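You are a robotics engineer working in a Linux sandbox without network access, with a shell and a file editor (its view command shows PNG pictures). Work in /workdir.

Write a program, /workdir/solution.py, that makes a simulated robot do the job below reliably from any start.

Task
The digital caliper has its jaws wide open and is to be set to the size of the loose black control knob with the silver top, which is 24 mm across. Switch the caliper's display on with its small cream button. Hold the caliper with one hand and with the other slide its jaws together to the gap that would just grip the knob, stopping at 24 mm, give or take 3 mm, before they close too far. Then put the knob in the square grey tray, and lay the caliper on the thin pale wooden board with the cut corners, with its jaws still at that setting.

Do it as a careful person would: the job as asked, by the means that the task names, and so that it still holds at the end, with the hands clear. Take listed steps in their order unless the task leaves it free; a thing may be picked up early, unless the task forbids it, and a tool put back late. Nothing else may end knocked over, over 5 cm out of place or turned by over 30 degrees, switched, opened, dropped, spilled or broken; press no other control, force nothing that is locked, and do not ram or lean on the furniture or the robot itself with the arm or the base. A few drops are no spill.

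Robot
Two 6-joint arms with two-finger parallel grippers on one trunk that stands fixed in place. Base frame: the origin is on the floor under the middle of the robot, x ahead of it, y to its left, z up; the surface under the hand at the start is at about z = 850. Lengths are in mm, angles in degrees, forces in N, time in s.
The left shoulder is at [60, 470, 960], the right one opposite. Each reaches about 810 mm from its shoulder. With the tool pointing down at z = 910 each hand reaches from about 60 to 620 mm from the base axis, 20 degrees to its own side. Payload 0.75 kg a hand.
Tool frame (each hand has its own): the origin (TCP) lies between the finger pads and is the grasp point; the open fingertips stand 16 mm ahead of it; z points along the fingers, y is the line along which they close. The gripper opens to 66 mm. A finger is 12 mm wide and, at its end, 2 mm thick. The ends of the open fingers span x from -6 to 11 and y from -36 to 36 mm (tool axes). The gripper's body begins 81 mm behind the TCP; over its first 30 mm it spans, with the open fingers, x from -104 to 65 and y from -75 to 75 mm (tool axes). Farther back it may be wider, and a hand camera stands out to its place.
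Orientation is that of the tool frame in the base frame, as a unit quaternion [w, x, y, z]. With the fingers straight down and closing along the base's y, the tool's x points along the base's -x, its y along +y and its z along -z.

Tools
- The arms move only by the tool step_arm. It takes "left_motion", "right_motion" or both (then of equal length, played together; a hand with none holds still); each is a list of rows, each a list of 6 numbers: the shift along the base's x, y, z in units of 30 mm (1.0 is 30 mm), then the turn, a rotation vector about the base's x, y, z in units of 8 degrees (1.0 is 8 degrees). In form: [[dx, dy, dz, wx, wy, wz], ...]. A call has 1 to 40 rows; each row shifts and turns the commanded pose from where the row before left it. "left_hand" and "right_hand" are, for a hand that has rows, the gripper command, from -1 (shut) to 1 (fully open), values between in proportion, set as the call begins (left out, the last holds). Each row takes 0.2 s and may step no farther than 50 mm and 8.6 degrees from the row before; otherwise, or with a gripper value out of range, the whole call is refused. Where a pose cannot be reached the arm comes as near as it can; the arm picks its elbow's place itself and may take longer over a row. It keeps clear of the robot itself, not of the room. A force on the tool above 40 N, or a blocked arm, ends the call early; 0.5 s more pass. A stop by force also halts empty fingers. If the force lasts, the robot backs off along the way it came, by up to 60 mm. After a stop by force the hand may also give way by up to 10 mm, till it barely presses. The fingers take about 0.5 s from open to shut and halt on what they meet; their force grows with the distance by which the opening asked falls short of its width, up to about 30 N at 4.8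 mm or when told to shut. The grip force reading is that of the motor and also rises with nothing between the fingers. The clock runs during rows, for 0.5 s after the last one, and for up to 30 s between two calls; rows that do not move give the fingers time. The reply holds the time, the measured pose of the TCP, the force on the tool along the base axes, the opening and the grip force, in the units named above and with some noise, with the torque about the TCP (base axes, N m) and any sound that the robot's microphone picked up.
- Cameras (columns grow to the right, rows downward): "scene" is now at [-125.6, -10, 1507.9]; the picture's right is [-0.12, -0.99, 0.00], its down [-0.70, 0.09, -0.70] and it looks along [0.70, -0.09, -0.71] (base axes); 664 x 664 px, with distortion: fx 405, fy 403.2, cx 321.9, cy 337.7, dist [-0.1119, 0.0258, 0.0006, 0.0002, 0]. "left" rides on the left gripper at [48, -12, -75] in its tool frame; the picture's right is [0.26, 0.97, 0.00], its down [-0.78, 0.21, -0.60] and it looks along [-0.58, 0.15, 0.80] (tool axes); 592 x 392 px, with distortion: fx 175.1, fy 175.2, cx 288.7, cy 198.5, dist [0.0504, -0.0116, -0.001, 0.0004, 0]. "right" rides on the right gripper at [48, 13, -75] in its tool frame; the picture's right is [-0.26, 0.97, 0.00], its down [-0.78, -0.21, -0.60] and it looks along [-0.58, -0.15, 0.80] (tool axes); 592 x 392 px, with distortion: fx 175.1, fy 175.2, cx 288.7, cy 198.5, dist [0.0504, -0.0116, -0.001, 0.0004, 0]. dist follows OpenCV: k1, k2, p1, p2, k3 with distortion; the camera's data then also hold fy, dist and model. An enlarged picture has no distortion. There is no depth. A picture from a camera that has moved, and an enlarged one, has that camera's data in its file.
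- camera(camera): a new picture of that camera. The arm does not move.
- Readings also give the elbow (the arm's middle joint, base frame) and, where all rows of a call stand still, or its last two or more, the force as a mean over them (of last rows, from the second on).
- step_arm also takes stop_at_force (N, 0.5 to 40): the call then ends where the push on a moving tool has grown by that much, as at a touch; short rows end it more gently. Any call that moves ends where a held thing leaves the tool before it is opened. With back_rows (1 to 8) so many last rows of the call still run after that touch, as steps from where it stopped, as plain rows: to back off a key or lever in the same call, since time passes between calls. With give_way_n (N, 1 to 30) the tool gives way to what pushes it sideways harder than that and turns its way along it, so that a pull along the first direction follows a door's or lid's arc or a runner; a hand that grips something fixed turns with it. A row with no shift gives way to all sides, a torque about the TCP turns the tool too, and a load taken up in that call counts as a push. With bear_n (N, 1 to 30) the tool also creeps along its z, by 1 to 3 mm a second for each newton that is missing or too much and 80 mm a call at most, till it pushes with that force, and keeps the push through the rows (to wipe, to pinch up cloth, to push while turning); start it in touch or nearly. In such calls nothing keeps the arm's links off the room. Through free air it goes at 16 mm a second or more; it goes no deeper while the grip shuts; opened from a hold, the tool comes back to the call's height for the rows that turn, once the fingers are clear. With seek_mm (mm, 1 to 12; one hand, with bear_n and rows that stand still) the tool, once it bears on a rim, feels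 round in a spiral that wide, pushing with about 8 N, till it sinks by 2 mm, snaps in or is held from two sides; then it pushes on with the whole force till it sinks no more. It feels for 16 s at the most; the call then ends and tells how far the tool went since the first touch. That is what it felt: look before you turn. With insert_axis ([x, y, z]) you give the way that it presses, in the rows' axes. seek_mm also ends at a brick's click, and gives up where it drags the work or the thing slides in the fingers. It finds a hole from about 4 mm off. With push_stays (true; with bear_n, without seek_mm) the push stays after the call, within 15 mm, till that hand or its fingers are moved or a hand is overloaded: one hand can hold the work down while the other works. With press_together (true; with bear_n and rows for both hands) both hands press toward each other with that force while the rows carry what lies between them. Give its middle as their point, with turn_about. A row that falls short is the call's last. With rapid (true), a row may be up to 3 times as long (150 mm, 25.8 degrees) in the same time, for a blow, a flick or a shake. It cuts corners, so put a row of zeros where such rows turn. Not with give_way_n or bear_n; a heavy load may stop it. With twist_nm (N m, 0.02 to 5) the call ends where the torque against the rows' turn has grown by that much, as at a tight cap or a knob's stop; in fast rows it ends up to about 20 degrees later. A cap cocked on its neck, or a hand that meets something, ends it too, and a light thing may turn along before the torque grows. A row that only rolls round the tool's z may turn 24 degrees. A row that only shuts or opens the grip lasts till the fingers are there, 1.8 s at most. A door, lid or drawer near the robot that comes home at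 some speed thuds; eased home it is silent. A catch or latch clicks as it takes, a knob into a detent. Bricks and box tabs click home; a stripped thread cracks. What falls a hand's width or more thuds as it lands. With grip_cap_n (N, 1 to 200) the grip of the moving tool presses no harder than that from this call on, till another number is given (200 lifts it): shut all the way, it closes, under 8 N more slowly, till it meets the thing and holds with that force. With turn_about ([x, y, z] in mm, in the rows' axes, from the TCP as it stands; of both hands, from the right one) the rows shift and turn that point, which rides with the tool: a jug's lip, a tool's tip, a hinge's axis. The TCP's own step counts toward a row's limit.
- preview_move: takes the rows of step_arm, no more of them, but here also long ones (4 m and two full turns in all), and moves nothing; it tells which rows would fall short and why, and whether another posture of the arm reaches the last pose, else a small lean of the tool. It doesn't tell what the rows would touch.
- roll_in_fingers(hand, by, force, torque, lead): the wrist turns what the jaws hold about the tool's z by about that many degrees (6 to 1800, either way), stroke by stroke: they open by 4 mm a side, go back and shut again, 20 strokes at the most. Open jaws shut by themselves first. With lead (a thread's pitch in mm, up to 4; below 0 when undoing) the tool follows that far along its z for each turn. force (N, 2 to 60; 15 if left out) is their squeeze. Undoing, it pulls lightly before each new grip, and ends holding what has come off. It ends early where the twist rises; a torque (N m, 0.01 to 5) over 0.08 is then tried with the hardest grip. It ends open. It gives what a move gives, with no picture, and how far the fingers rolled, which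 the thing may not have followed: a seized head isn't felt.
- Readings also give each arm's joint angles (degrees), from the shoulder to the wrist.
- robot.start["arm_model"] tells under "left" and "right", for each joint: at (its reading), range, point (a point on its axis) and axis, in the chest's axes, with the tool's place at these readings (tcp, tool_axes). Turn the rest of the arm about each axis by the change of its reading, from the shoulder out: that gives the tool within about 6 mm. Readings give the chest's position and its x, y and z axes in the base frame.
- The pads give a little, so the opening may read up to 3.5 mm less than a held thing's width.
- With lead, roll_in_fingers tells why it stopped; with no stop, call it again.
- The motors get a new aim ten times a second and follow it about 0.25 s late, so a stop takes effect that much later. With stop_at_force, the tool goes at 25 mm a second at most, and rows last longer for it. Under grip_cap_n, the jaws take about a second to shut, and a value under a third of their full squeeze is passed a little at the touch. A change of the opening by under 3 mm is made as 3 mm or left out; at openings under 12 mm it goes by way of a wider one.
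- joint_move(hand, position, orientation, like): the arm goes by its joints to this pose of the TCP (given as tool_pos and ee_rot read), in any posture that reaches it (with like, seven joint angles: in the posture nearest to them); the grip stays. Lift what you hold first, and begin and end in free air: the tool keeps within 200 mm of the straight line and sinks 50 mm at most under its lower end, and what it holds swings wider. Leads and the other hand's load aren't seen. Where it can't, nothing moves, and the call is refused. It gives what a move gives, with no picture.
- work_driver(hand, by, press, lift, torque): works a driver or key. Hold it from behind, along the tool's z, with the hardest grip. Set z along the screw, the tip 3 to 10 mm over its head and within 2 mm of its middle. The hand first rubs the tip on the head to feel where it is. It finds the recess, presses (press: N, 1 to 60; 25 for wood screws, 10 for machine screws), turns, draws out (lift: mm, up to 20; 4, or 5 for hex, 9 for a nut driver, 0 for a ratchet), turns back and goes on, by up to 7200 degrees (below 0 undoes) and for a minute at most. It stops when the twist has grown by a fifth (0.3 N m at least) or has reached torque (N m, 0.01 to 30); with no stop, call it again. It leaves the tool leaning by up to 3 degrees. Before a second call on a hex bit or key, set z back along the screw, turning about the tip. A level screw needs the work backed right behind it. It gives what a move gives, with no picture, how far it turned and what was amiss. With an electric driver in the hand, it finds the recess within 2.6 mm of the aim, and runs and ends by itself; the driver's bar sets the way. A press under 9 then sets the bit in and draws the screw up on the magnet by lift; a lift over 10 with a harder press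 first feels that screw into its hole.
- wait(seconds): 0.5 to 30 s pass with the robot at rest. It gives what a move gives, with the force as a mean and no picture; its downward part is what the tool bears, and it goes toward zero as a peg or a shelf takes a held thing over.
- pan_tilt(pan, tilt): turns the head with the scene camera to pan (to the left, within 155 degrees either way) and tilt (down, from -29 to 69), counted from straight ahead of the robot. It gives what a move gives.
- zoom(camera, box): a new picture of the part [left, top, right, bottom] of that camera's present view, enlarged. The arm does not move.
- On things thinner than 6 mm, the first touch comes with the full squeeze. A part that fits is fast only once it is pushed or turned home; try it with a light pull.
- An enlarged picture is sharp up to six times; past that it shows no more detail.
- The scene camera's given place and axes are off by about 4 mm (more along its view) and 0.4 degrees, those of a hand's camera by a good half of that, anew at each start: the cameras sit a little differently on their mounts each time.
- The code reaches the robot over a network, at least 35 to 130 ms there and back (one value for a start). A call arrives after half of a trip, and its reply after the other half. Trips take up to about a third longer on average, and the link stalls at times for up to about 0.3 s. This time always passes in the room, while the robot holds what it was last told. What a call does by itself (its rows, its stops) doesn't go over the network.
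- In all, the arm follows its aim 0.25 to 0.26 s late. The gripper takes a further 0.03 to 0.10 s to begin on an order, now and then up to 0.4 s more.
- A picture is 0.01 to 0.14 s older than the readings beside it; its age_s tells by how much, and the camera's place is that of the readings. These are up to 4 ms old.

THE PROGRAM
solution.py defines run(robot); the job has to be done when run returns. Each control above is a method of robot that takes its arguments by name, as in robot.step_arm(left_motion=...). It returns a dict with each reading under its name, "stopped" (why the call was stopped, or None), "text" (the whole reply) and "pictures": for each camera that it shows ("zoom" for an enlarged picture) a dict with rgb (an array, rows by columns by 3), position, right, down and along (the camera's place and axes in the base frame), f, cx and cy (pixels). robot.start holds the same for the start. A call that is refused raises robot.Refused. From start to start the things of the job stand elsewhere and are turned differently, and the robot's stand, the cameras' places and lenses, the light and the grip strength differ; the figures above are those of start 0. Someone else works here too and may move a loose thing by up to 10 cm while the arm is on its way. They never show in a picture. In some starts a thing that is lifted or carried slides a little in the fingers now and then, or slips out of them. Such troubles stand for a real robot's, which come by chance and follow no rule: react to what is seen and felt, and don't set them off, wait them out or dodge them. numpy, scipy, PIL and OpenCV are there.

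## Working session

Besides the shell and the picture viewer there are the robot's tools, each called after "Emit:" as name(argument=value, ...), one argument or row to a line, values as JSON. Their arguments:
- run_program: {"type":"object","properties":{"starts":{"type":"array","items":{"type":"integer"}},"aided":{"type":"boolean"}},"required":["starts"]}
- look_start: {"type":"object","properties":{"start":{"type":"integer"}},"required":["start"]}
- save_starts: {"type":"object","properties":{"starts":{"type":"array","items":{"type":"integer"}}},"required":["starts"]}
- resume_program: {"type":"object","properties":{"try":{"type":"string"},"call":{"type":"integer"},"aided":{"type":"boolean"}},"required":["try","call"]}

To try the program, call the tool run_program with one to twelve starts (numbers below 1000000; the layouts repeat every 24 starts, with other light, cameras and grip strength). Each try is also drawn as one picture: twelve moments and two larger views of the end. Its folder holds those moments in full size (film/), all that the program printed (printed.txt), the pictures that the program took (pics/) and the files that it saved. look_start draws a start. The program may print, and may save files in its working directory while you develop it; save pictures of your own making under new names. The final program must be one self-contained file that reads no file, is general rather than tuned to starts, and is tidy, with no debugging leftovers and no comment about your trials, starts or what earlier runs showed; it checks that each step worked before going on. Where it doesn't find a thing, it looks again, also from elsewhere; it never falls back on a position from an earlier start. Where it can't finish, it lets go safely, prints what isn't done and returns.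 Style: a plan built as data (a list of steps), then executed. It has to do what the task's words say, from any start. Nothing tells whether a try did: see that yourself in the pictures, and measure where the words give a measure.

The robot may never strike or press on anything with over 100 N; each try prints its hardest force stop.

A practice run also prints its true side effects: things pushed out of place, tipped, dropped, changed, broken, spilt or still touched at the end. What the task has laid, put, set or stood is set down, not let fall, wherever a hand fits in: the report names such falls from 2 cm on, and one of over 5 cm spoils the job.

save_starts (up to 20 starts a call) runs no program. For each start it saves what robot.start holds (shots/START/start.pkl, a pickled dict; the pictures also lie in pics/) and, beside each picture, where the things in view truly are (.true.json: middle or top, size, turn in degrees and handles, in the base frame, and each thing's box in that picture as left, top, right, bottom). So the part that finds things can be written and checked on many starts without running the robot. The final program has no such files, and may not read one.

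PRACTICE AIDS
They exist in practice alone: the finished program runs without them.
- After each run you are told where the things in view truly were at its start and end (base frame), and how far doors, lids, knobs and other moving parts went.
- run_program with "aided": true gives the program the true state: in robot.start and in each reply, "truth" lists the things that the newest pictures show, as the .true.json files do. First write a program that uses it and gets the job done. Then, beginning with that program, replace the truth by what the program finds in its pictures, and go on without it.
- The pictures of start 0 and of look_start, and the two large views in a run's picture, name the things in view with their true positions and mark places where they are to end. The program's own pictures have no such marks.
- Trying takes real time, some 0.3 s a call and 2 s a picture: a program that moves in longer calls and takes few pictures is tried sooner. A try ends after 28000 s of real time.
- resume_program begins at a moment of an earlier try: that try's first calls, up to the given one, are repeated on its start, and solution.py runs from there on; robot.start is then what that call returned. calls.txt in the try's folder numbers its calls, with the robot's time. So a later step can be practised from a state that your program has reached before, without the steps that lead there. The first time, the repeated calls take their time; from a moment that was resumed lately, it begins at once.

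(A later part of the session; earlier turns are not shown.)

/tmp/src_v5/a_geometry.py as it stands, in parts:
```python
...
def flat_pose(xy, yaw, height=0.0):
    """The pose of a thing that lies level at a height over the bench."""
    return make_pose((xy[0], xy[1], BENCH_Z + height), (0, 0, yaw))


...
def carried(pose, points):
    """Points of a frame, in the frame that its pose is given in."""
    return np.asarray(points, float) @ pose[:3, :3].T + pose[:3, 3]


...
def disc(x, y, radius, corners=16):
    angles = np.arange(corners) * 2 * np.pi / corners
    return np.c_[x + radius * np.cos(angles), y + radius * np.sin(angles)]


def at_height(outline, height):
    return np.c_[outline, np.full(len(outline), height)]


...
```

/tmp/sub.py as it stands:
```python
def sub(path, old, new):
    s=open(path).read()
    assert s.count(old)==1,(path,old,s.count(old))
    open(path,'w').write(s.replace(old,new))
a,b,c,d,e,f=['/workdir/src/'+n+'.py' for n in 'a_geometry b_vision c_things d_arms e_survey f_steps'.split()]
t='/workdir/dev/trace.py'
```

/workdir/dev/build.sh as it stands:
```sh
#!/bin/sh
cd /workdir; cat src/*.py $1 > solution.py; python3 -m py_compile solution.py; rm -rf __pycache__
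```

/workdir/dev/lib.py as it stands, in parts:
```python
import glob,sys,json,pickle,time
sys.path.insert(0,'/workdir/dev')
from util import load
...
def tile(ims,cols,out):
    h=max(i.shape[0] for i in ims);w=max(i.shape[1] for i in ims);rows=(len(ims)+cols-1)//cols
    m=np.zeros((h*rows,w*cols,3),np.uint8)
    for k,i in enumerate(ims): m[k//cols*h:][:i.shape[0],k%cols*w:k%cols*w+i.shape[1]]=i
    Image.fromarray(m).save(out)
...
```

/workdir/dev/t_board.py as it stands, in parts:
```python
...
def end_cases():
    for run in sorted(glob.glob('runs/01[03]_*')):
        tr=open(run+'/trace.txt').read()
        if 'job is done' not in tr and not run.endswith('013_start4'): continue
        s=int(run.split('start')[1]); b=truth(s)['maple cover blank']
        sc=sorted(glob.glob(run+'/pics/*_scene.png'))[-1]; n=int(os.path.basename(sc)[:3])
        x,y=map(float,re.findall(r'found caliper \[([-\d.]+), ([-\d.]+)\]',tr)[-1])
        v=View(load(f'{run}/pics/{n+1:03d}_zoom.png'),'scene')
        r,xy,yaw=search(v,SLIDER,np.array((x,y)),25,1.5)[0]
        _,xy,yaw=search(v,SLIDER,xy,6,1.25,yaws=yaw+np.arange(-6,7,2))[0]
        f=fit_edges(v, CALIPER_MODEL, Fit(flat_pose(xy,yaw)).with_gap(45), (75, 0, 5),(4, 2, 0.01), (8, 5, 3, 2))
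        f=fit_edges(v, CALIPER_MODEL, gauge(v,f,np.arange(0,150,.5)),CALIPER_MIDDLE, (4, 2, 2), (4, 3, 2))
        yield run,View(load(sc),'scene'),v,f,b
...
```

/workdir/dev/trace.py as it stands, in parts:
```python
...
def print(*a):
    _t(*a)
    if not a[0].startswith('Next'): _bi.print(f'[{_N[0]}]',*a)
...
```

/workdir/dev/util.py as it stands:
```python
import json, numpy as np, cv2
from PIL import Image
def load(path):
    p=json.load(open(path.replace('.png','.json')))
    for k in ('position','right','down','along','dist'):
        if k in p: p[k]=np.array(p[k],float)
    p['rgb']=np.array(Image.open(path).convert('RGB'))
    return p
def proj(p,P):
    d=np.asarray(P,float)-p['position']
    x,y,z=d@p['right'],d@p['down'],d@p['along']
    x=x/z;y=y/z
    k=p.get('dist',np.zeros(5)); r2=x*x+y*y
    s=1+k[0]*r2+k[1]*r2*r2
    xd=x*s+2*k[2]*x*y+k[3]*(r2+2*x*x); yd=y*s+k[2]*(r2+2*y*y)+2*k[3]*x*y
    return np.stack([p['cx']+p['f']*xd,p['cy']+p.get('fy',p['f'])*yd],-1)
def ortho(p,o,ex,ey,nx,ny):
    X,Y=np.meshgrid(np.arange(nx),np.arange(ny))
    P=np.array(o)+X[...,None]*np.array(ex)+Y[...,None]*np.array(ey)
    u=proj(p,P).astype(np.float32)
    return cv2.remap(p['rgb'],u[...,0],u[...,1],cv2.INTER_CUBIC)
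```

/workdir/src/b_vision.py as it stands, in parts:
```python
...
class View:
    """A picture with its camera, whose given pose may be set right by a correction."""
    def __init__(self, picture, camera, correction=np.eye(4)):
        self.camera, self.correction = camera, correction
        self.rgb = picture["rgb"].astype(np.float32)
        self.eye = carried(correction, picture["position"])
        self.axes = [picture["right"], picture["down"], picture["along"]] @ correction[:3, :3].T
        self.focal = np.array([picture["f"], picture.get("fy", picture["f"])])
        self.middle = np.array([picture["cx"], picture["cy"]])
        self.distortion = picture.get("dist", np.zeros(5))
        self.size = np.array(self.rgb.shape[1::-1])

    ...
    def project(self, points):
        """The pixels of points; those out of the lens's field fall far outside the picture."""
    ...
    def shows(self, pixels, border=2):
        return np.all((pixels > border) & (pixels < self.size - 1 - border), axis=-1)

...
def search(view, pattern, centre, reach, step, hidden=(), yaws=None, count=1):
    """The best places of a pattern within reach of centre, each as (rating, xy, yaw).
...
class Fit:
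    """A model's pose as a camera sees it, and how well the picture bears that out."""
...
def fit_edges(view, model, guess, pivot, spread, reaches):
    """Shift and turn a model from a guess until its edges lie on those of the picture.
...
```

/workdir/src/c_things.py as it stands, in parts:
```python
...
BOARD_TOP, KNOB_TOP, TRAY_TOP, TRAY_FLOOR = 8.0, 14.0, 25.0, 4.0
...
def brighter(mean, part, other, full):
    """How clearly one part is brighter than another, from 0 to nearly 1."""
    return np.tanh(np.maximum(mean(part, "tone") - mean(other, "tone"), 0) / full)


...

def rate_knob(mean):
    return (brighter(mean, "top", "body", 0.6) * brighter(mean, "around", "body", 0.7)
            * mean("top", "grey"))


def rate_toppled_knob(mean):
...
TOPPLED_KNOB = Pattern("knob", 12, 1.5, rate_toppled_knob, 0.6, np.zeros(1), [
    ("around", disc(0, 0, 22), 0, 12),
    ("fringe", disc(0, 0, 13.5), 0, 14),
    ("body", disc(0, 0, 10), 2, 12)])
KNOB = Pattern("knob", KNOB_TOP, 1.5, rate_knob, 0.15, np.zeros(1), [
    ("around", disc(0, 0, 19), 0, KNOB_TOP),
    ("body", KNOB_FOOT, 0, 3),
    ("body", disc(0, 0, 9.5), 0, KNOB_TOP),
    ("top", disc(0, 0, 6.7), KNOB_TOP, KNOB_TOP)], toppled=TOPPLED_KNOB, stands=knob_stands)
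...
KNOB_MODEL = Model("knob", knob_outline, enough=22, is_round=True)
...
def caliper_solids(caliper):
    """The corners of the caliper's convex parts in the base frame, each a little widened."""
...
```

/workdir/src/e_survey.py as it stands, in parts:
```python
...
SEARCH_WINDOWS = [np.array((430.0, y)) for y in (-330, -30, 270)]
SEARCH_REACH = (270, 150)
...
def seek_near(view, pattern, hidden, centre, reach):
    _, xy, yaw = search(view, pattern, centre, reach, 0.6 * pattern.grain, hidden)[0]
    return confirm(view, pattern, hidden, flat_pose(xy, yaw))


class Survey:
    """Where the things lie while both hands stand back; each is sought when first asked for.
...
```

View /tmp/v.png

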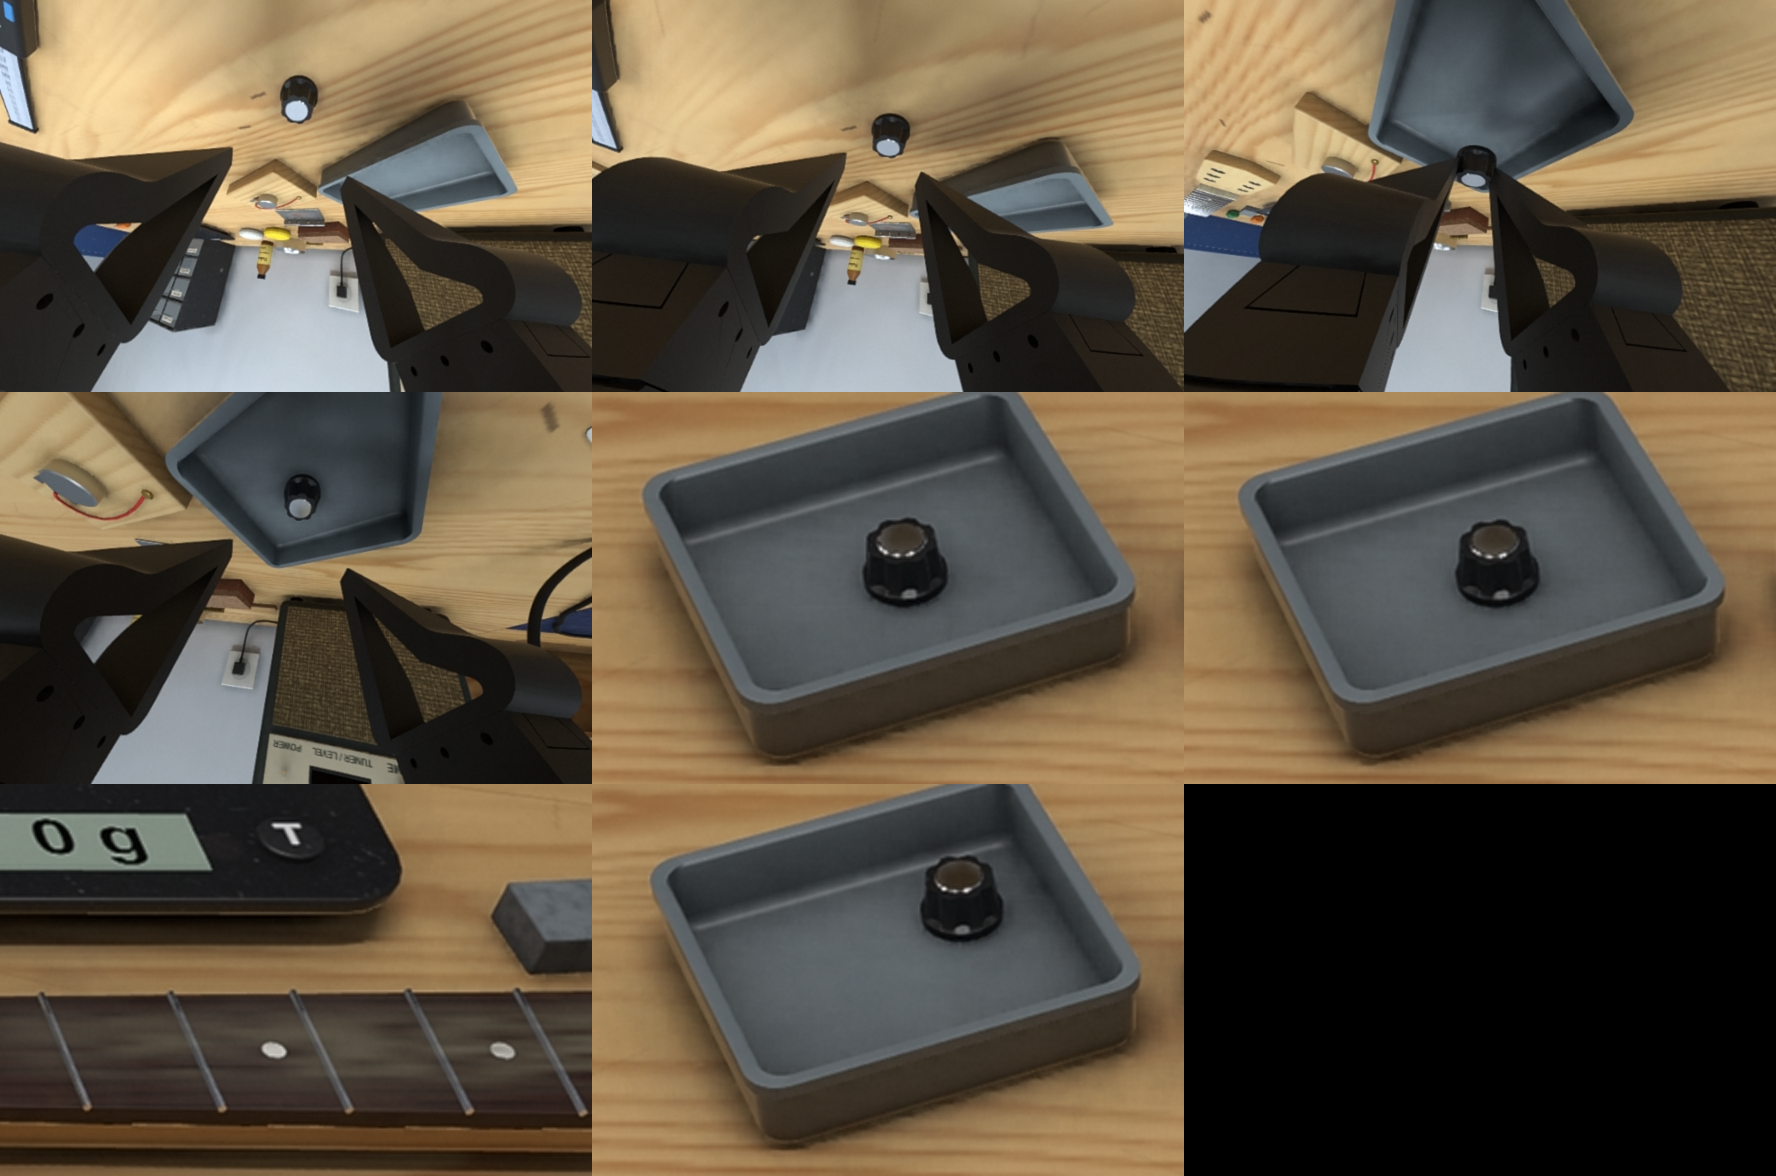

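```bash
cd /workdir; cat > /tmp/k.py <<'E'
import sys; sys.path.insert(0,'/workdir/dev')
from lib import *
d='runs/029_start1047/pics/'
def parts(mean):
    return dict(tb=brighter(mean, "top", "body", 0.6), ab=brighter(mean, "around", "body", 0.7),grey=mean("top", "grey"),top=mean('top','light'),body=mean('body','light'),ar=mean('around','light'),wood=mean('top','wood'))
for f,p in (('091_zoom',(496,59)),('135_zoom',(603,108)),('139_zoom',(603,108)),('140_zoom',(603,108)),('307_zoom',(630,93)),('308_zoom',(630,93)),('309_zoom',(630,93)),('312_zoom',(630,93)),('313_zoom',(630,93))):
    v=View(load(d+f+'.png'),'scene')
    if not v.shows(v.project((*p,860))): print(f,'not in view'); continue
    rt,xyt,_=search(v,TOPPLED_KNOB,np.array(p),20,0.75)[0]
    r,xy,yaw=search(v,KNOB,xyt,8,0.75)[0]
    out={}
    def spy(mean):
        out.update({k:float(x[x.shape[0]//2,x.shape[1]//2]) for k,x in parts(mean).items()}); return rate_knob(mean)
    search(v,replace(KNOB,rate=spy),xy,6,0.75)
    fit=fit_edges(v, KNOB_MODEL, Fit(flat_pose(xy,0)), (0, 0, 7), (3, 0.1, 0.5), (5, 3))
    print(f,'toppled %.2f'%rt,xyt,'upright %.2f'%r,xy,{k:round(x,2) for k,x in out.items()},fit.matched,round(fit.support,2))
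E
python3 /tmp/k.py; ls /tmp/*.py | tr '\n' ' '; ls dev
```

```text
091_zoom toppled 0.97 [496.  59.] upright 0.86 [500.5  59. ] {'tb': 0.95, 'ab': 0.89, 'grey': 0.99, 'top': 0.88, 'body': 0.28, 'ar': 0.81, 'wood': 0.0} 52 0.95
135_zoom toppled 0.97 [611.25 108.  ] upright 0.19 [615.   108.75] {'tb': 0.85, 'ab': 0.84, 'grey': 0.26, 'top': 0.43, 'body': 0.19, 'ar': 0.5, 'wood': 0.21} 40 0.77
139_zoom toppled 0.97 [611.25 108.  ] upright 0.20 [615.75 108.75] {'tb': 0.85, 'ab': 0.83, 'grey': 0.28, 'top': 0.43, 'body': 0.19, 'ar': 0.49, 'wood': 0.21} 50 0.91
140_zoom toppled 0.97 [611.25 108.  ] upright 0.17 [615.   108.75] {'tb': 0.85, 'ab': 0.85, 'grey': 0.23, 'top': 0.42, 'body': 0.18, 'ar': 0.5, 'wood': 0.21} 45 0.87
307_zoom not in view
308_zoom toppled 0.96 [635.25  93.  ] upright 0.10 [639.75  93.75] {'tb': 0.78, 'ab': 0.78, 'grey': 0.16, 'top': 0.37, 'body': 0.18, 'ar': 0.42, 'wood': 0.11} 40 0.77
309_zoom not in view
312_zoom toppled 0.96 [635.25  93.  ] upright 0.10 [639.75  93.75] {'tb': 0.78, 'ab': 0.78, 'grey': 0.16, 'top': 0.37, 'body': 0.18, 'ar': 0.42, 'wood': 0.11} 41 0.87
313_zoom toppled 0.96 [635.25  93.  ] upright 0.10 [639.75  93.75] {'tb': 0.78, 'ab': 0.77, 'grey': 0.16, 'top': 0.37, 'body': 0.18, 'ar': 0.42, 'wood': 0.15} 42 0.86
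/tmp/b.py /tmp/b2.py /tmp/b3.py /tmp/bi.py /tmp/c1.py /tmp/c2.py /tmp/e1.py /tmp/e2.py /tmp/ed.py /tmp/el.py /tmp/elb.py /tmp/k.py /tmp/lay.py /tmp/p1.py /tmp/r.py /tmp/short.py /tmp/solution_022.py /tmp/solution_028.py /tmp/solution_029.py /tmp/sub.py /tmp/t.py /tmp/t1.py /tmp/t2.py /tmp/t3.py /tmp/t4.py /tmp/t5.py /tmp/t6.py /tmp/t7.py /tmp/td.py /tmp/top.py /tmp/top2.py /tmp/v.py /tmp/v1.py /tmp/v2.py /tmp/v3.py /tmp/z.py ba.py
bafinger.py
base.py
build.sh
drop.py
exp_fric.py
exp_nudge.py
forces.py
fric.py
lib.py
mont.py
sum.sh
t_b.py
t_board.py
t_cal.py
t_gap.py
t_plan.py
t_scene.py
t_sight.py
trace.py
util.py
```

```bash
cd /workdir; cat > /tmp/k2.py <<'E'
import sys; sys.path.insert(0,'/workdir/dev')
from lib import *
def contrast(mean): return brighter(mean, "top", "body", 0.6) * brighter(mean, "around", "body", 0.7)
def parts(mean):
    return dict(tb=brighter(mean, "top", "body", 0.6), ab=brighter(mean, "around", "body", 0.7),grey=mean("top", "grey"),top=mean('top','light'),body=mean('body','light'),ar=mean('around','light'),wood=mean('top','wood'))
C=replace(KNOB,rate=contrast)
res=[]
for run in sorted(g for n in range(20,30) for g in glob.glob(f'runs/0{n}_*'))[int(sys.argv[1])::2]:
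    seen=[]
    for f in sorted(glob.glob(run+'/pics/*_zoom.png'),key=lambda f:int(os.path.basename(f).split('_')[0])):
        p=load(f)
        if p['position'][2]<1400: continue
        v=View(p,'scene')
        ray=v.axes[2]+((v.size/2-v.middle)/v.focal)@v.axes[:2]
        c=(v.eye+ray*(860-v.eye[2])/ray[2])[:2]
        for rt,xyt,_ in search(v,TOPPLED_KNOB,c,110,1.2,count=2):
            if rt<0.55 or not v.shows(v.project((*xyt,860)),40) or any(np.linalg.norm(xyt-s)<3 for s in seen): continue
            seen.append(xyt)
            r,xy,_=search(v,C,xyt,12,0.75)[0]
            out={}
            def spy(mean):
                out.update({k:float(x[x.shape[0]//2,x.shape[1]//2]) for k,x in parts(mean).items()}); return rate_knob(mean)
            search(v,replace(KNOB,rate=spy),xy,6,0.75)
            old=search(v,KNOB,xyt,12,0.75)[0][0]
            fit=fit_edges(v, KNOB_MODEL, Fit(flat_pose(xy,0)), (0, 0, 7), (3, 0.1, 0.5), (5, 3))
            q=v.project((*xyt,858)).astype(int)
            im=np.pad(v.rgb.astype(np.uint8),((40,40),(40,40),(0,0)))[q[1]+8:q[1]+72,q[0]+8:q[0]+72].copy()
            res.append(dict(f=f,rt=rt,xyt=xyt,xy=xy,r=r,old=old,m=fit.matched,s=fit.support,im=im,**out))
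pickle.dump(res,open(f'/tmp/k2_{sys.argv[1]}.pkl','wb'))
print(len(res))
E
time (python3 /tmp/k2.py 0 & python3 /tmp/k2.py 1; wait)
cat > /tmp/k3.py <<'E'
import sys; sys.path.insert(0,'/workdir/dev')
from lib import *
R=[x for i in (0,1) for x in pickle.load(open(f'/tmp/k2_{i}.pkl','rb'))]
R.sort(key=lambda x:-x['r'])
print(len(R),np.histogram([x['r'] for x in R],np.arange(0,1.01,.1))[0])
S=[x for x in R if not (x['old']>0.5 and x['m']>=38) and x['r']>0.15]
print(len(S))
ims=[]
for x in S[:140]:
    im=np.pad(cv2.resize(x['im'],(112,112),interpolation=cv2.INTER_CUBIC),((0,30),(0,6),(0,0)))
    cv2.putText(im,f"c{x['r']:.2f} o{x['old']:.2f}",(0,124),0,0.42,(255,255,255),1)
    cv2.putText(im,f"m{x['m']} t{x['top']:.2f} w{x['wood']:.1f}",(0,138),0,0.38,(255,255,0),1)
    ims.append(im)
tile(ims,14,'/tmp/v.png')
E
python3 /tmp/k3.py
```

```text
132
125
257 [  3  15  19  15  16  11   3   6 168   1]
78
real	1m42.199s
user	2m11.027s
sys	0m10.426s
```

View /tmp/v.png

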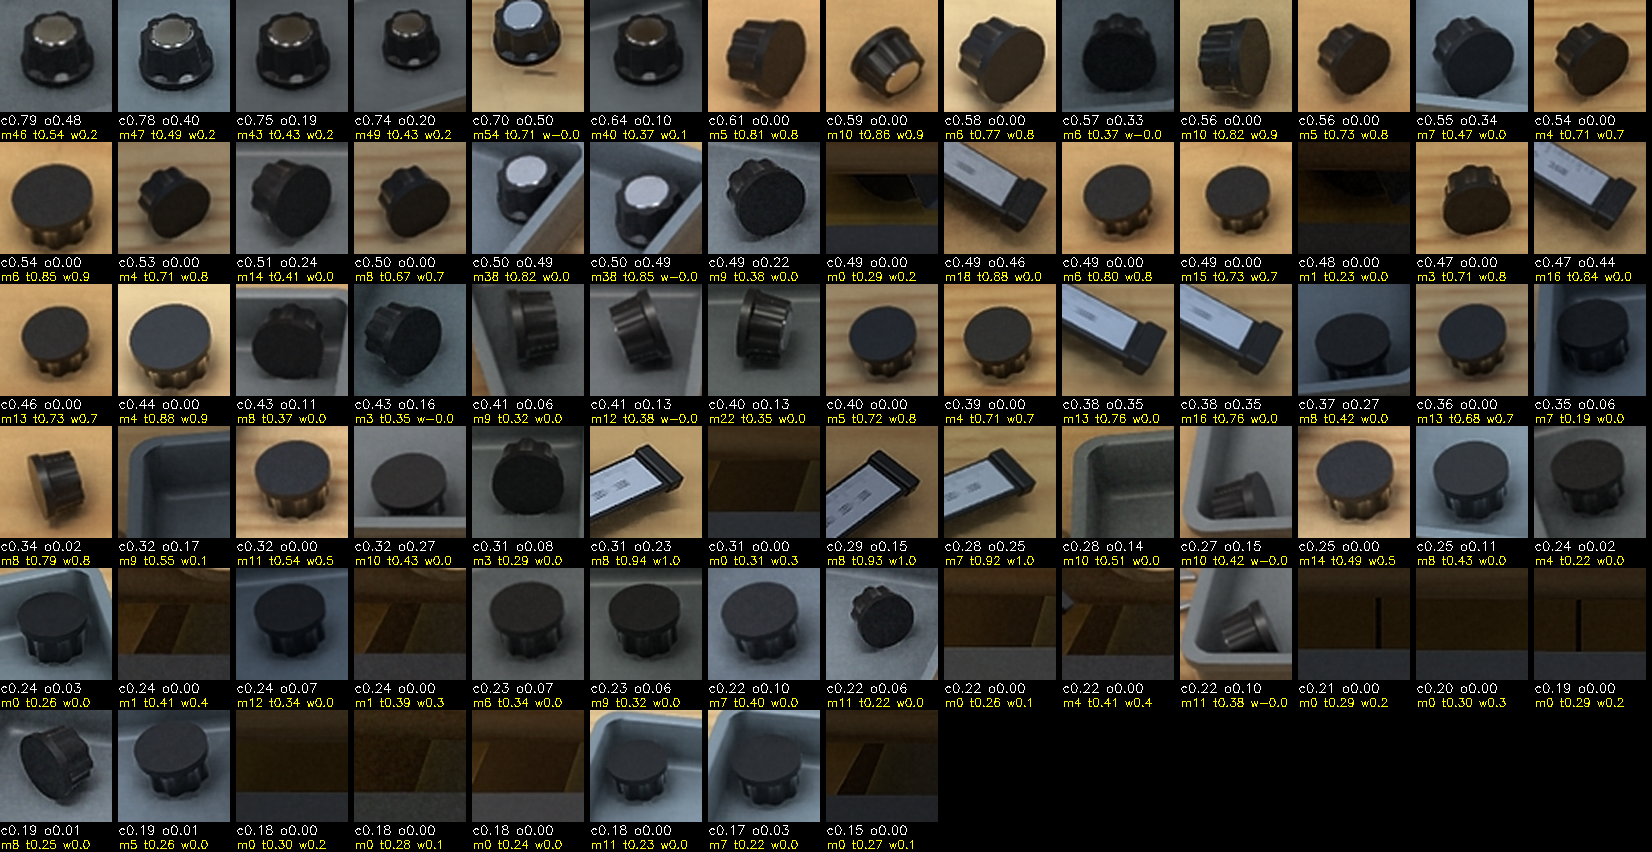

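```bash
cd /workdir; cat > /tmp/k4.py <<'E'
import sys; sys.path.insert(0,'/workdir/dev')
from lib import *
def contrast(mean): return brighter(mean, "top", "body", 0.6) * brighter(mean, "around", "body", 0.7)
RT={'old':rate_knob,'c':contrast,'half':lambda m:contrast(m)*(1-0.5*m('top','wood')),'full':lambda m:contrast(m)*(1-m('top','wood')),
    'mix':lambda m:contrast(m)*(0.7+0.3*m('top','grey'))}
R=[x for i in (0,1) for x in pickle.load(open(f'/tmp/k2_{i}.pkl','rb')) if x['m']>=34]
class Fake:
    def __init__(s,files): s.files=list(files)
    def camera(s,camera): return {'pictures':{'scene':load(s.files.pop(0))}}
    def zoom(s,camera,box): return {'pictures':{'zoom':load(s.files.pop(0))}}
out=[]
for run in sorted(g for n in (22,28,29) for g in glob.glob(f'runs/0{n}_*'))[int(sys.argv[1])::2]:
    fs=sorted(glob.glob(run+'/pics/*.png'),key=lambda f:int(os.path.basename(f).split('_')[0]))
    fs=[f for f in fs if not os.path.basename(f).startswith('000')]
    sc=[i for i,f in enumerate(fs) if f.endswith('scene.png')]
    K=[x['xy'] for x in R if x['f'].startswith(run+'/')]
    for i in sorted(set(sc[2:4]+sc[-1:])):
        sv=Survey(Fake(fs[i:]),[],{})
        try: hid=caliper_solids(sv.caliper_fit)
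        except Exception as e: continue
        row={}
        for n,rt in RT.items():
            P=replace(KNOB,rate=rt)
            places=sorted([p for c in SEARCH_WINDOWS for p in search(sv.overview,P,c,SEARCH_REACH,P.grain,hid,count=2)],key=lambda p:-p[0])
            good=[min(np.linalg.norm(p[1]-k) for k in K)<14 for p in places]
            row[n]=(good.index(True) if any(good) else 9, max([p[0] for p,g in zip(places,good) if g]+[0]), max(p[0] for p,g in zip(places,good) if not g),[p[1] for p,g in zip(places,good) if not g][0])
        out.append((fs[i],row))
pickle.dump(out,open(f'/tmp/k4_{sys.argv[1]}.pkl','wb'))
E
time (python3 /tmp/k4.py 0 & python3 /tmp/k4.py 1; wait)
python3 - <<'E'
import pickle,numpy as np
O=[x for i in (0,1) for x in pickle.load(open(f'/tmp/k4_{i}.pkl','rb'))]
print(len(O))
for n in O[0][1]:
    rk=[r[n][0] for _,r in O]; g=np.array([r[n][1] for _,r in O]); b=np.array([r[n][2] for _,r in O])
    print(n,np.bincount(rk),'true pct',np.percentile(g,[0,5,10,50]).round(2),'false',np.percentile(b,[50,90,100]).round(2))
for f,r in O:
    if any(v[0] for v in r.values()): print(f,{n:(v[0],round(v[1],2),round(v[2],2),v[3].round().tolist()) for n,v in r.items() if v[0]})
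E
```

```text
108
old [103   2   0   1   0   1   0   0   0   1] true pct [0.   0.32 0.42 0.56] false [0.26 0.31 0.34]
c [46 21 38  0  2  0  0  0  0  1] true pct [0.   0.48 0.5  0.6 ] false [0.6  0.7  0.72]
half [77 19 11  0  0  0  0  0  0  1] true pct [0.   0.46 0.5  0.59] false [0.5  0.63 0.66]
full [85 17  5  0  0  0  0  0  0  1] true pct [0.   0.44 0.47 0.58] false [0.47 0.6  0.64]
mix [102   1   4   0   0   0   0   0   0   1] true pct [0.   0.43 0.47 0.59] false [0.42 0.49 0.51]
runs/022_start1014/pics/081_scene.png {'c': (1, 0.65, 0.7, [186.0, -252.0]), 'half': (1, 0.61, 0.64, [184.0, -252.0]), 'full': (1, 0.6, 0.63, [182.0, -252.0])}
runs/022_start1014/pics/133_scene.png {'c': (1, 0.65, 0.7, [186.0, -252.0]), 'half': (1, 0.62, 0.64, [184.0, -252.0]), 'full': (1, 0.61, 0.62, [182.0, -252.0])}
runs/022_start1014/pics/229_scene.png {'c': (1, 0.61, 0.69, [186.0, -254.0]), 'half': (1, 0.61, 0.64, [184.0, -254.0]), 'full': (1, 0.61, 0.62, [182.0, -254.0])}
runs/022_start1016/pics/089_scene.png {'c': (1, 0.61, 0.63, [186.0, -232.0])}
runs/022_start1016/pics/133_scene.png {'c': (2, 0.58, 0.62, [186.0, -234.0])}
runs/022_start1016/pics/176_scene.png {'c': (2, 0.58, 0.63, [186.0, -234.0])}
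runs/022_start1018/pics/090_scene.png {'c': (2, 0.63, 0.72, [200.0, -240.0]), 'half': (1, 0.61, 0.64, [199.0, -242.0]), 'full': (1, 0.59, 0.6, [199.0, -242.0])}
runs/022_start1018/pics/130_scene.png {'c': (2, 0.62, 0.71, [202.0, -242.0]), 'half': (1, 0.62, 0.64, [199.0, -242.0])}
runs/022_start1018/pics/172_scene.png {'c': (2, 0.61, 0.71, [202.0, -242.0]), 'half': (1, 0.61, 0.64, [199.0, -243.0])}
runs/028_start1020/pics/189_scene.png {'c': (1, 0.58, 0.62, [178.0, -273.0])}
runs/028_start1022/pics/076_scene.png {'c': (2, 0.48, 0.5, [234.0, -270.0])}
runs/028_start1022/pics/130_scene.png {'c': (2, 0.48, 0.51, [235.0, -447.0])}
runs/028_start1022/pics/208_scene.png {'c': (2, 0.48, 0.52, [236.0, -447.0])}
runs/028_start1024/pics/131_scene.png {'c': (2, 0.62, 0.7, [193.0, -272.0]), 'half': (1, 0.62, 0.64, [192.0, -272.0])}
runs/028_start1024/pics/172_scene.png {'c': (2, 0.62, 0.71, [192.0, -290.0]), 'half': (2, 0.62, 0.66, [190.0, -291.0]), 'full': (1, 0.62, 0.64, [190.0, -291.0])}
runs/028_start1026/pics/136_scene.png {'c': (1, 0.56, 0.6, [186.0, -465.0])}
runs/028_start1026/pics/178_scene.png {'c': (1, 0.56, 0.58, [186.0, -465.0])}
runs/028_start1028/pics/042_scene.png {'c': (1, 0.69, 0.72, [182.0, -278.0])}
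runs/028_start1028/pics/096_scene.png {'c': (1, 0.69, 0.72, [182.0, -278.0])}
runs/028_start1028/pics/179_scene.png {'c': (2, 0.63, 0.72, [182.0, -278.0])}
runs/028_start1030/pics/094_scene.png {'c': (1, 0.58, 0.58, [190.0, -462.0])}
runs/028_start1030/pics/137_scene.png {'c': (1, 0.5, 0.6, [190.0, -462.0])}
runs/028_start1030/pics/193_scene.png {'c': (1, 0.51, 0.59, [190.0, -462.0])}
runs/029_start1044/pics/132_scene.png {'c': (2, 0.54, 0.55, [190.0, -276.0])}
runs/029_start1044/pics/176_scene.png {'c': (1, 0.55, 0.56, [190.0, -279.0])}
runs/029_start1046/pics/078_scene.png {'c': (2, 0.54, 0.55, [232.0, -450.0])}
runs/029_start1046/pics/135_scene.png {'c': (2, 0.54, 0.54, [232.0, -450.0])}
runs/029_start1046/pics/223_scene.png {'c': (2, 0.52, 0.55, [230.0, -244.0])}
runs/029_start1050/pics/135_scene.png {'c': (1, 0.58, 0.68, [204.0, -462.0]), 'half': (1, 0.58, 0.61, [199.0, -464.0]), 'full': (1, 0.58, 0.59, [199.0, -464.0])}
runs/029_start1050/pics/175_scene.png {'c': (1, 0.58, 0.68, [202.0, -462.0]), 'half': (1, 0.58, 0.62, [199.0, -464.0]), 'full': (1, 0.58, 0.59, [199.0, -462.0])}
runs/029_start1054/pics/095_scene.png {'c': (2, 0.6, 0.71, [193.0, -256.0])}
runs/029_start1054/pics/106_scene.png {'c': (2, 0.57, 0.71, [193.0, -256.0]), 'half': (1, 0.55, 0.56, [192.0, -256.0])}
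runs/029_start1054/pics/186_scene.png {'c': (2, 0.54, 0.71, [193.0, -256.0]), 'half': (2, 0.54, 0.58, [192.0, -256.0])}
runs/022_start1009/pics/232_scene.png {'c': (4, 0.42, 0.58, [193.0, -480.0]), 'half': (1, 0.4, 0.47, [190.0, -480.0]), 'full': (1, 0.37, 0.43, [188.0, -480.0]), 'mix': (1, 0.37, 0.41, [193.0, -480.0])}
runs/022_start1011/pics/055_scene.png {'c': (2, 0.63, 0.67, [199.0, -480.0])}
runs/022_start1011/pics/112_scene.png {'c': (2, 0.62, 0.66, [199.0, -480.0])}
runs/022_start1011/pics/187_scene.png {'c': (2, 0.52, 0.68, [199.0, -480.0]), 'half': (2, 0.52, 0.58, [196.0, -480.0]), 'full': (2, 0.52, 0.54, [194.0, -480.0])}
runs/022_start1013/pics/171_scene.png {'old': (9, 0, 0.29, [584.0, -312.0]), 'c': (9, 0, 0.61, [192.0, -432.0]), 'half': (9, 0, 0.51, [188.0, -432.0]), 'full': (9, 0, 0.47, [186.0, -430.0]), 'mix': (9, 0, 0.43, [192.0, -432.0])}
runs/028_start1023/pics/154_scene.png {'c': (1, 0.5, 0.57, [232.0, -273.0])}
runs/028_start1023/pics/208_scene.png {'c': (2, 0.49, 0.55, [232.0, -273.0])}
runs/028_start1025/pics/092_scene.png {'c': (1, 0.58, 0.58, [198.0, -453.0])}
runs/028_start1025/pics/136_scene.png {'c': (1, 0.56, 0.59, [198.0, -452.0])}
runs/028_start1025/pics/177_scene.png {'c': (1, 0.57, 0.59, [198.0, -452.0])}
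runs/028_start1027/pics/126_scene.png {'c': (2, 0.56, 0.69, [198.0, -477.0]), 'half': (1, 0.56, 0.63, [194.0, -477.0]), 'full': (1, 0.56, 0.6, [193.0, -478.0])}
runs/028_start1027/pics/176_scene.png {'c': (2, 0.55, 0.68, [198.0, -477.0]), 'half': (1, 0.55, 0.62, [194.0, -478.0]), 'full': (1, 0.55, 0.6, [193.0, -480.0])}
runs/028_start1029/pics/049_scene.png {'c': (1, 0.55, 0.63, [188.0, -464.0]), 'half': (1, 0.5, 0.53, [186.0, -464.0]), 'full': (1, 0.45, 0.49, [184.0, -464.0])}
runs/028_start1029/pics/106_scene.png {'c': (1, 0.55, 0.63, [188.0, -465.0]), 'half': (1, 0.5, 0.52, [186.0, -465.0]), 'full': (1, 0.45, 0.49, [184.0, -465.0])}
runs/028_start1029/pics/200_scene.png {'old': (3, 0.19, 0.26, [588.0, -369.0]), 'c': (4, 0.44, 0.63, [188.0, -465.0]), 'half': (1, 0.44, 0.54, [186.0, -465.0]), 'full': (1, 0.44, 0.5, [184.0, -465.0]), 'mix': (2, 0.36, 0.44, [188.0, -465.0])}
runs/029_start1047/pics/133_scene.png {'c': (2, 0.51, 0.55, [232.0, -272.0])}
runs/029_start1047/pics/306_scene.png {'old': (5, 0.15, 0.26, [644.0, -417.0]), 'c': (2, 0.39, 0.54, [232.0, -272.0]), 'half': (1, 0.39, 0.41, [229.0, -272.0]), 'mix': (2, 0.32, 0.38, [232.0, -272.0])}
runs/029_start1049/pics/090_scene.png {'c': (2, 0.62, 0.68, [194.0, -266.0])}
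runs/029_start1049/pics/137_scene.png {'c': (2, 0.6, 0.69, [194.0, -266.0]), 'half': (1, 0.6, 0.61, [193.0, -266.0])}
runs/029_start1049/pics/177_scene.png {'c': (2, 0.61, 0.69, [194.0, -268.0]), 'half': (1, 0.61, 0.61, [193.0, -267.0])}
runs/029_start1051/pics/092_scene.png {'c': (2, 0.65, 0.7, [188.0, -288.0])}
runs/029_start1051/pics/132_scene.png {'c': (2, 0.53, 0.7, [188.0, -288.0]), 'half': (2, 0.53, 0.61, [186.0, -288.0]), 'full': (2, 0.53, 0.57, [184.0, -480.0])}
runs/029_start1051/pics/168_scene.png {'c': (2, 0.53, 0.7, [188.0, -286.0]), 'half': (2, 0.53, 0.61, [186.0, -288.0]), 'full': (2, 0.53, 0.59, [184.0, -480.0])}
runs/029_start1053/pics/089_scene.png {'c': (2, 0.55, 0.66, [186.0, -262.0]), 'half': (2, 0.5, 0.56, [182.0, -266.0]), 'full': (1, 0.45, 0.52, [182.0, -267.0])}
runs/029_start1053/pics/131_scene.png {'old': (1, 0.29, 0.3, [582.0, -384.0]), 'c': (2, 0.47, 0.66, [186.0, -262.0]), 'half': (2, 0.46, 0.55, [184.0, -264.0]), 'full': (1, 0.45, 0.51, [182.0, -264.0]), 'mix': (2, 0.41, 0.46, [186.0, -262.0])}
runs/029_start1053/pics/174_scene.png {'old': (1, 0.29, 0.31, [582.0, -384.0]), 'c': (2, 0.47, 0.66, [186.0, -260.0]), 'half': (2, 0.46, 0.57, [182.0, -258.0]), 'full': (2, 0.45, 0.52, [182.0, -258.0]), 'mix': (2, 0.42, 0.46, [186.0, -260.0])}
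runs/029_start1055/pics/091_scene.png {'c': (2, 0.55, 0.67, [184.0, -270.0]), 'half': (2, 0.53, 0.6, [181.0, -267.0]), 'full': (2, 0.5, 0.56, [181.0, -267.0])}
runs/029_start1055/pics/139_scene.png {'c': (2, 0.52, 0.69, [184.0, -258.0]), 'half': (2, 0.52, 0.61, [181.0, -260.0]), 'full': (1, 0.52, 0.57, [180.0, -260.0])}
runs/029_start1055/pics/185_scene.png {'c': (2, 0.51, 0.69, [184.0, -267.0]), 'half': (2, 0.51, 0.62, [181.0, -266.0]), 'full': (1, 0.51, 0.58, [180.0, -267.0])}
real	6m43.274s
user	12m44.245s
sys	0m1.981s
```

```bash
cd /workdir; cat > /tmp/e3.py <<'E'
exec(open('/tmp/sub.py').read())
sub(c,'''def rate_knob(mean):
    return (brighter(mean, "top", "body", 0.6) * brighter(mean, "around", "body", 0.7)
            * mean("top", "grey"))
''','''def rate_knob(mean):
    """The silver top is a mirror, so its colour counts for little."""
    return (brighter(mean, "top", "body", 0.6) * brighter(mean, "around", "body", 0.7)
            * (0.7 + 0.3 * mean("top", "grey")))
''')
sub(c,'rate_knob, 0.15, np','rate_knob, 0.3, np')
E
python3 /tmp/e3.py
cat > /tmp/k5.py <<'E'
import sys; sys.path.insert(0,'/workdir/dev')
from lib import *
R=[x for i in (0,1) for x in pickle.load(open(f'/tmp/k2_{i}.pkl','rb'))][int(sys.argv[1])::2]
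n=Counter(); rs=[]
for x in R:
    v=View(load(x['f']),'scene'); up=x['m']>=30
    a=[bool(seek_near(v,KNOB,(),x['xyt'],r)) for r in (15,25)]
    n[(up,*a)]+=1
    if up: rs.append(search(v,KNOB,x['xyt'],15,0.9)[0][0])
    if a!=[up,up]: print(x['f'],x['xyt'],x['m'],a)
print(n,np.sort(rs)[:6].round(2))
E
time (python3 /tmp/k5.py 0 & python3 /tmp/k5.py 1; wait)
cat > /tmp/k6.py <<'E'
import sys; sys.path.insert(0,'/workdir/dev')
from lib import *
# how dark may the top get?  darken it artificially and see whether the knob still counts as upright
d='runs/029_start1047/pics/'
p=load(d+'308_zoom.png'); v=View(p,'scene')
s=seek_near(v,KNOB,(),np.array((636.,93)),15); fit=fit_edges(v,KNOB_MODEL,Fit(s.pose),(0,0,7),(3,.1,.5),(5,3))
for g in (1,.85,.7,.55,.4):
    m=np.zeros(p['rgb'].shape[:2],np.float32)
    cv2.fillConvexPoly(m,np.int32(v.project(carried(fit.pose,at_height(disc(0,0,6.0,32),KNOB_TOP))).round()),1)
    m=cv2.GaussianBlur(m,(0,0),.7)[...,None]
    q=dict(p,rgb=(p['rgb']*(1-m*(1-g))).astype(np.uint8)); w=View(q,'scene')
    r,xy,_=search(w,KNOB,np.array((636.,93)),15,.9)[0]
    print(g,round(r,2),xy,fit_edges(w,KNOB_MODEL,Fit(flat_pose(xy,0)),(0,0,7),(3,.1,.5),(5,3)).matched,fit_edges(w,KNOB_MODEL,Fit(flat_pose((639.5,93.5),0)),(0,0,7),(3,.1,.5),(5,3)).matched)
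E
python3 /tmp/k6.py
```

```text
Counter({(True, True, True): 87, (False, False, False): 42}) [0.47 0.5  0.58 0.65 0.69 0.73]
Counter({(True, True, True): 92, (False, False, False): 36}) [0.49 0.58 0.71 0.73 0.76 0.78]
1 0.47 [640.5  93.9] 40 38
0.85 0.41 [640.5  93.9] 38 39
0.7 0.33 [640.5  93.9] 35 34
0.55 0.25 [649.5  94.8] 11 33
0.4 0.26 [650.4  93.9] 9 32
real	0m25.207s
user	0m45.752s
sys	0m2.056s
```

```bash
cd /workdir; dev/build.sh; cp solution.py /tmp/solution_030.py; python3 -c "import ast;ast.parse(open('solution.py').read())"; awk 'length>100{print FILENAME": "FNR}' solution.py
```

```text
(no output)
```

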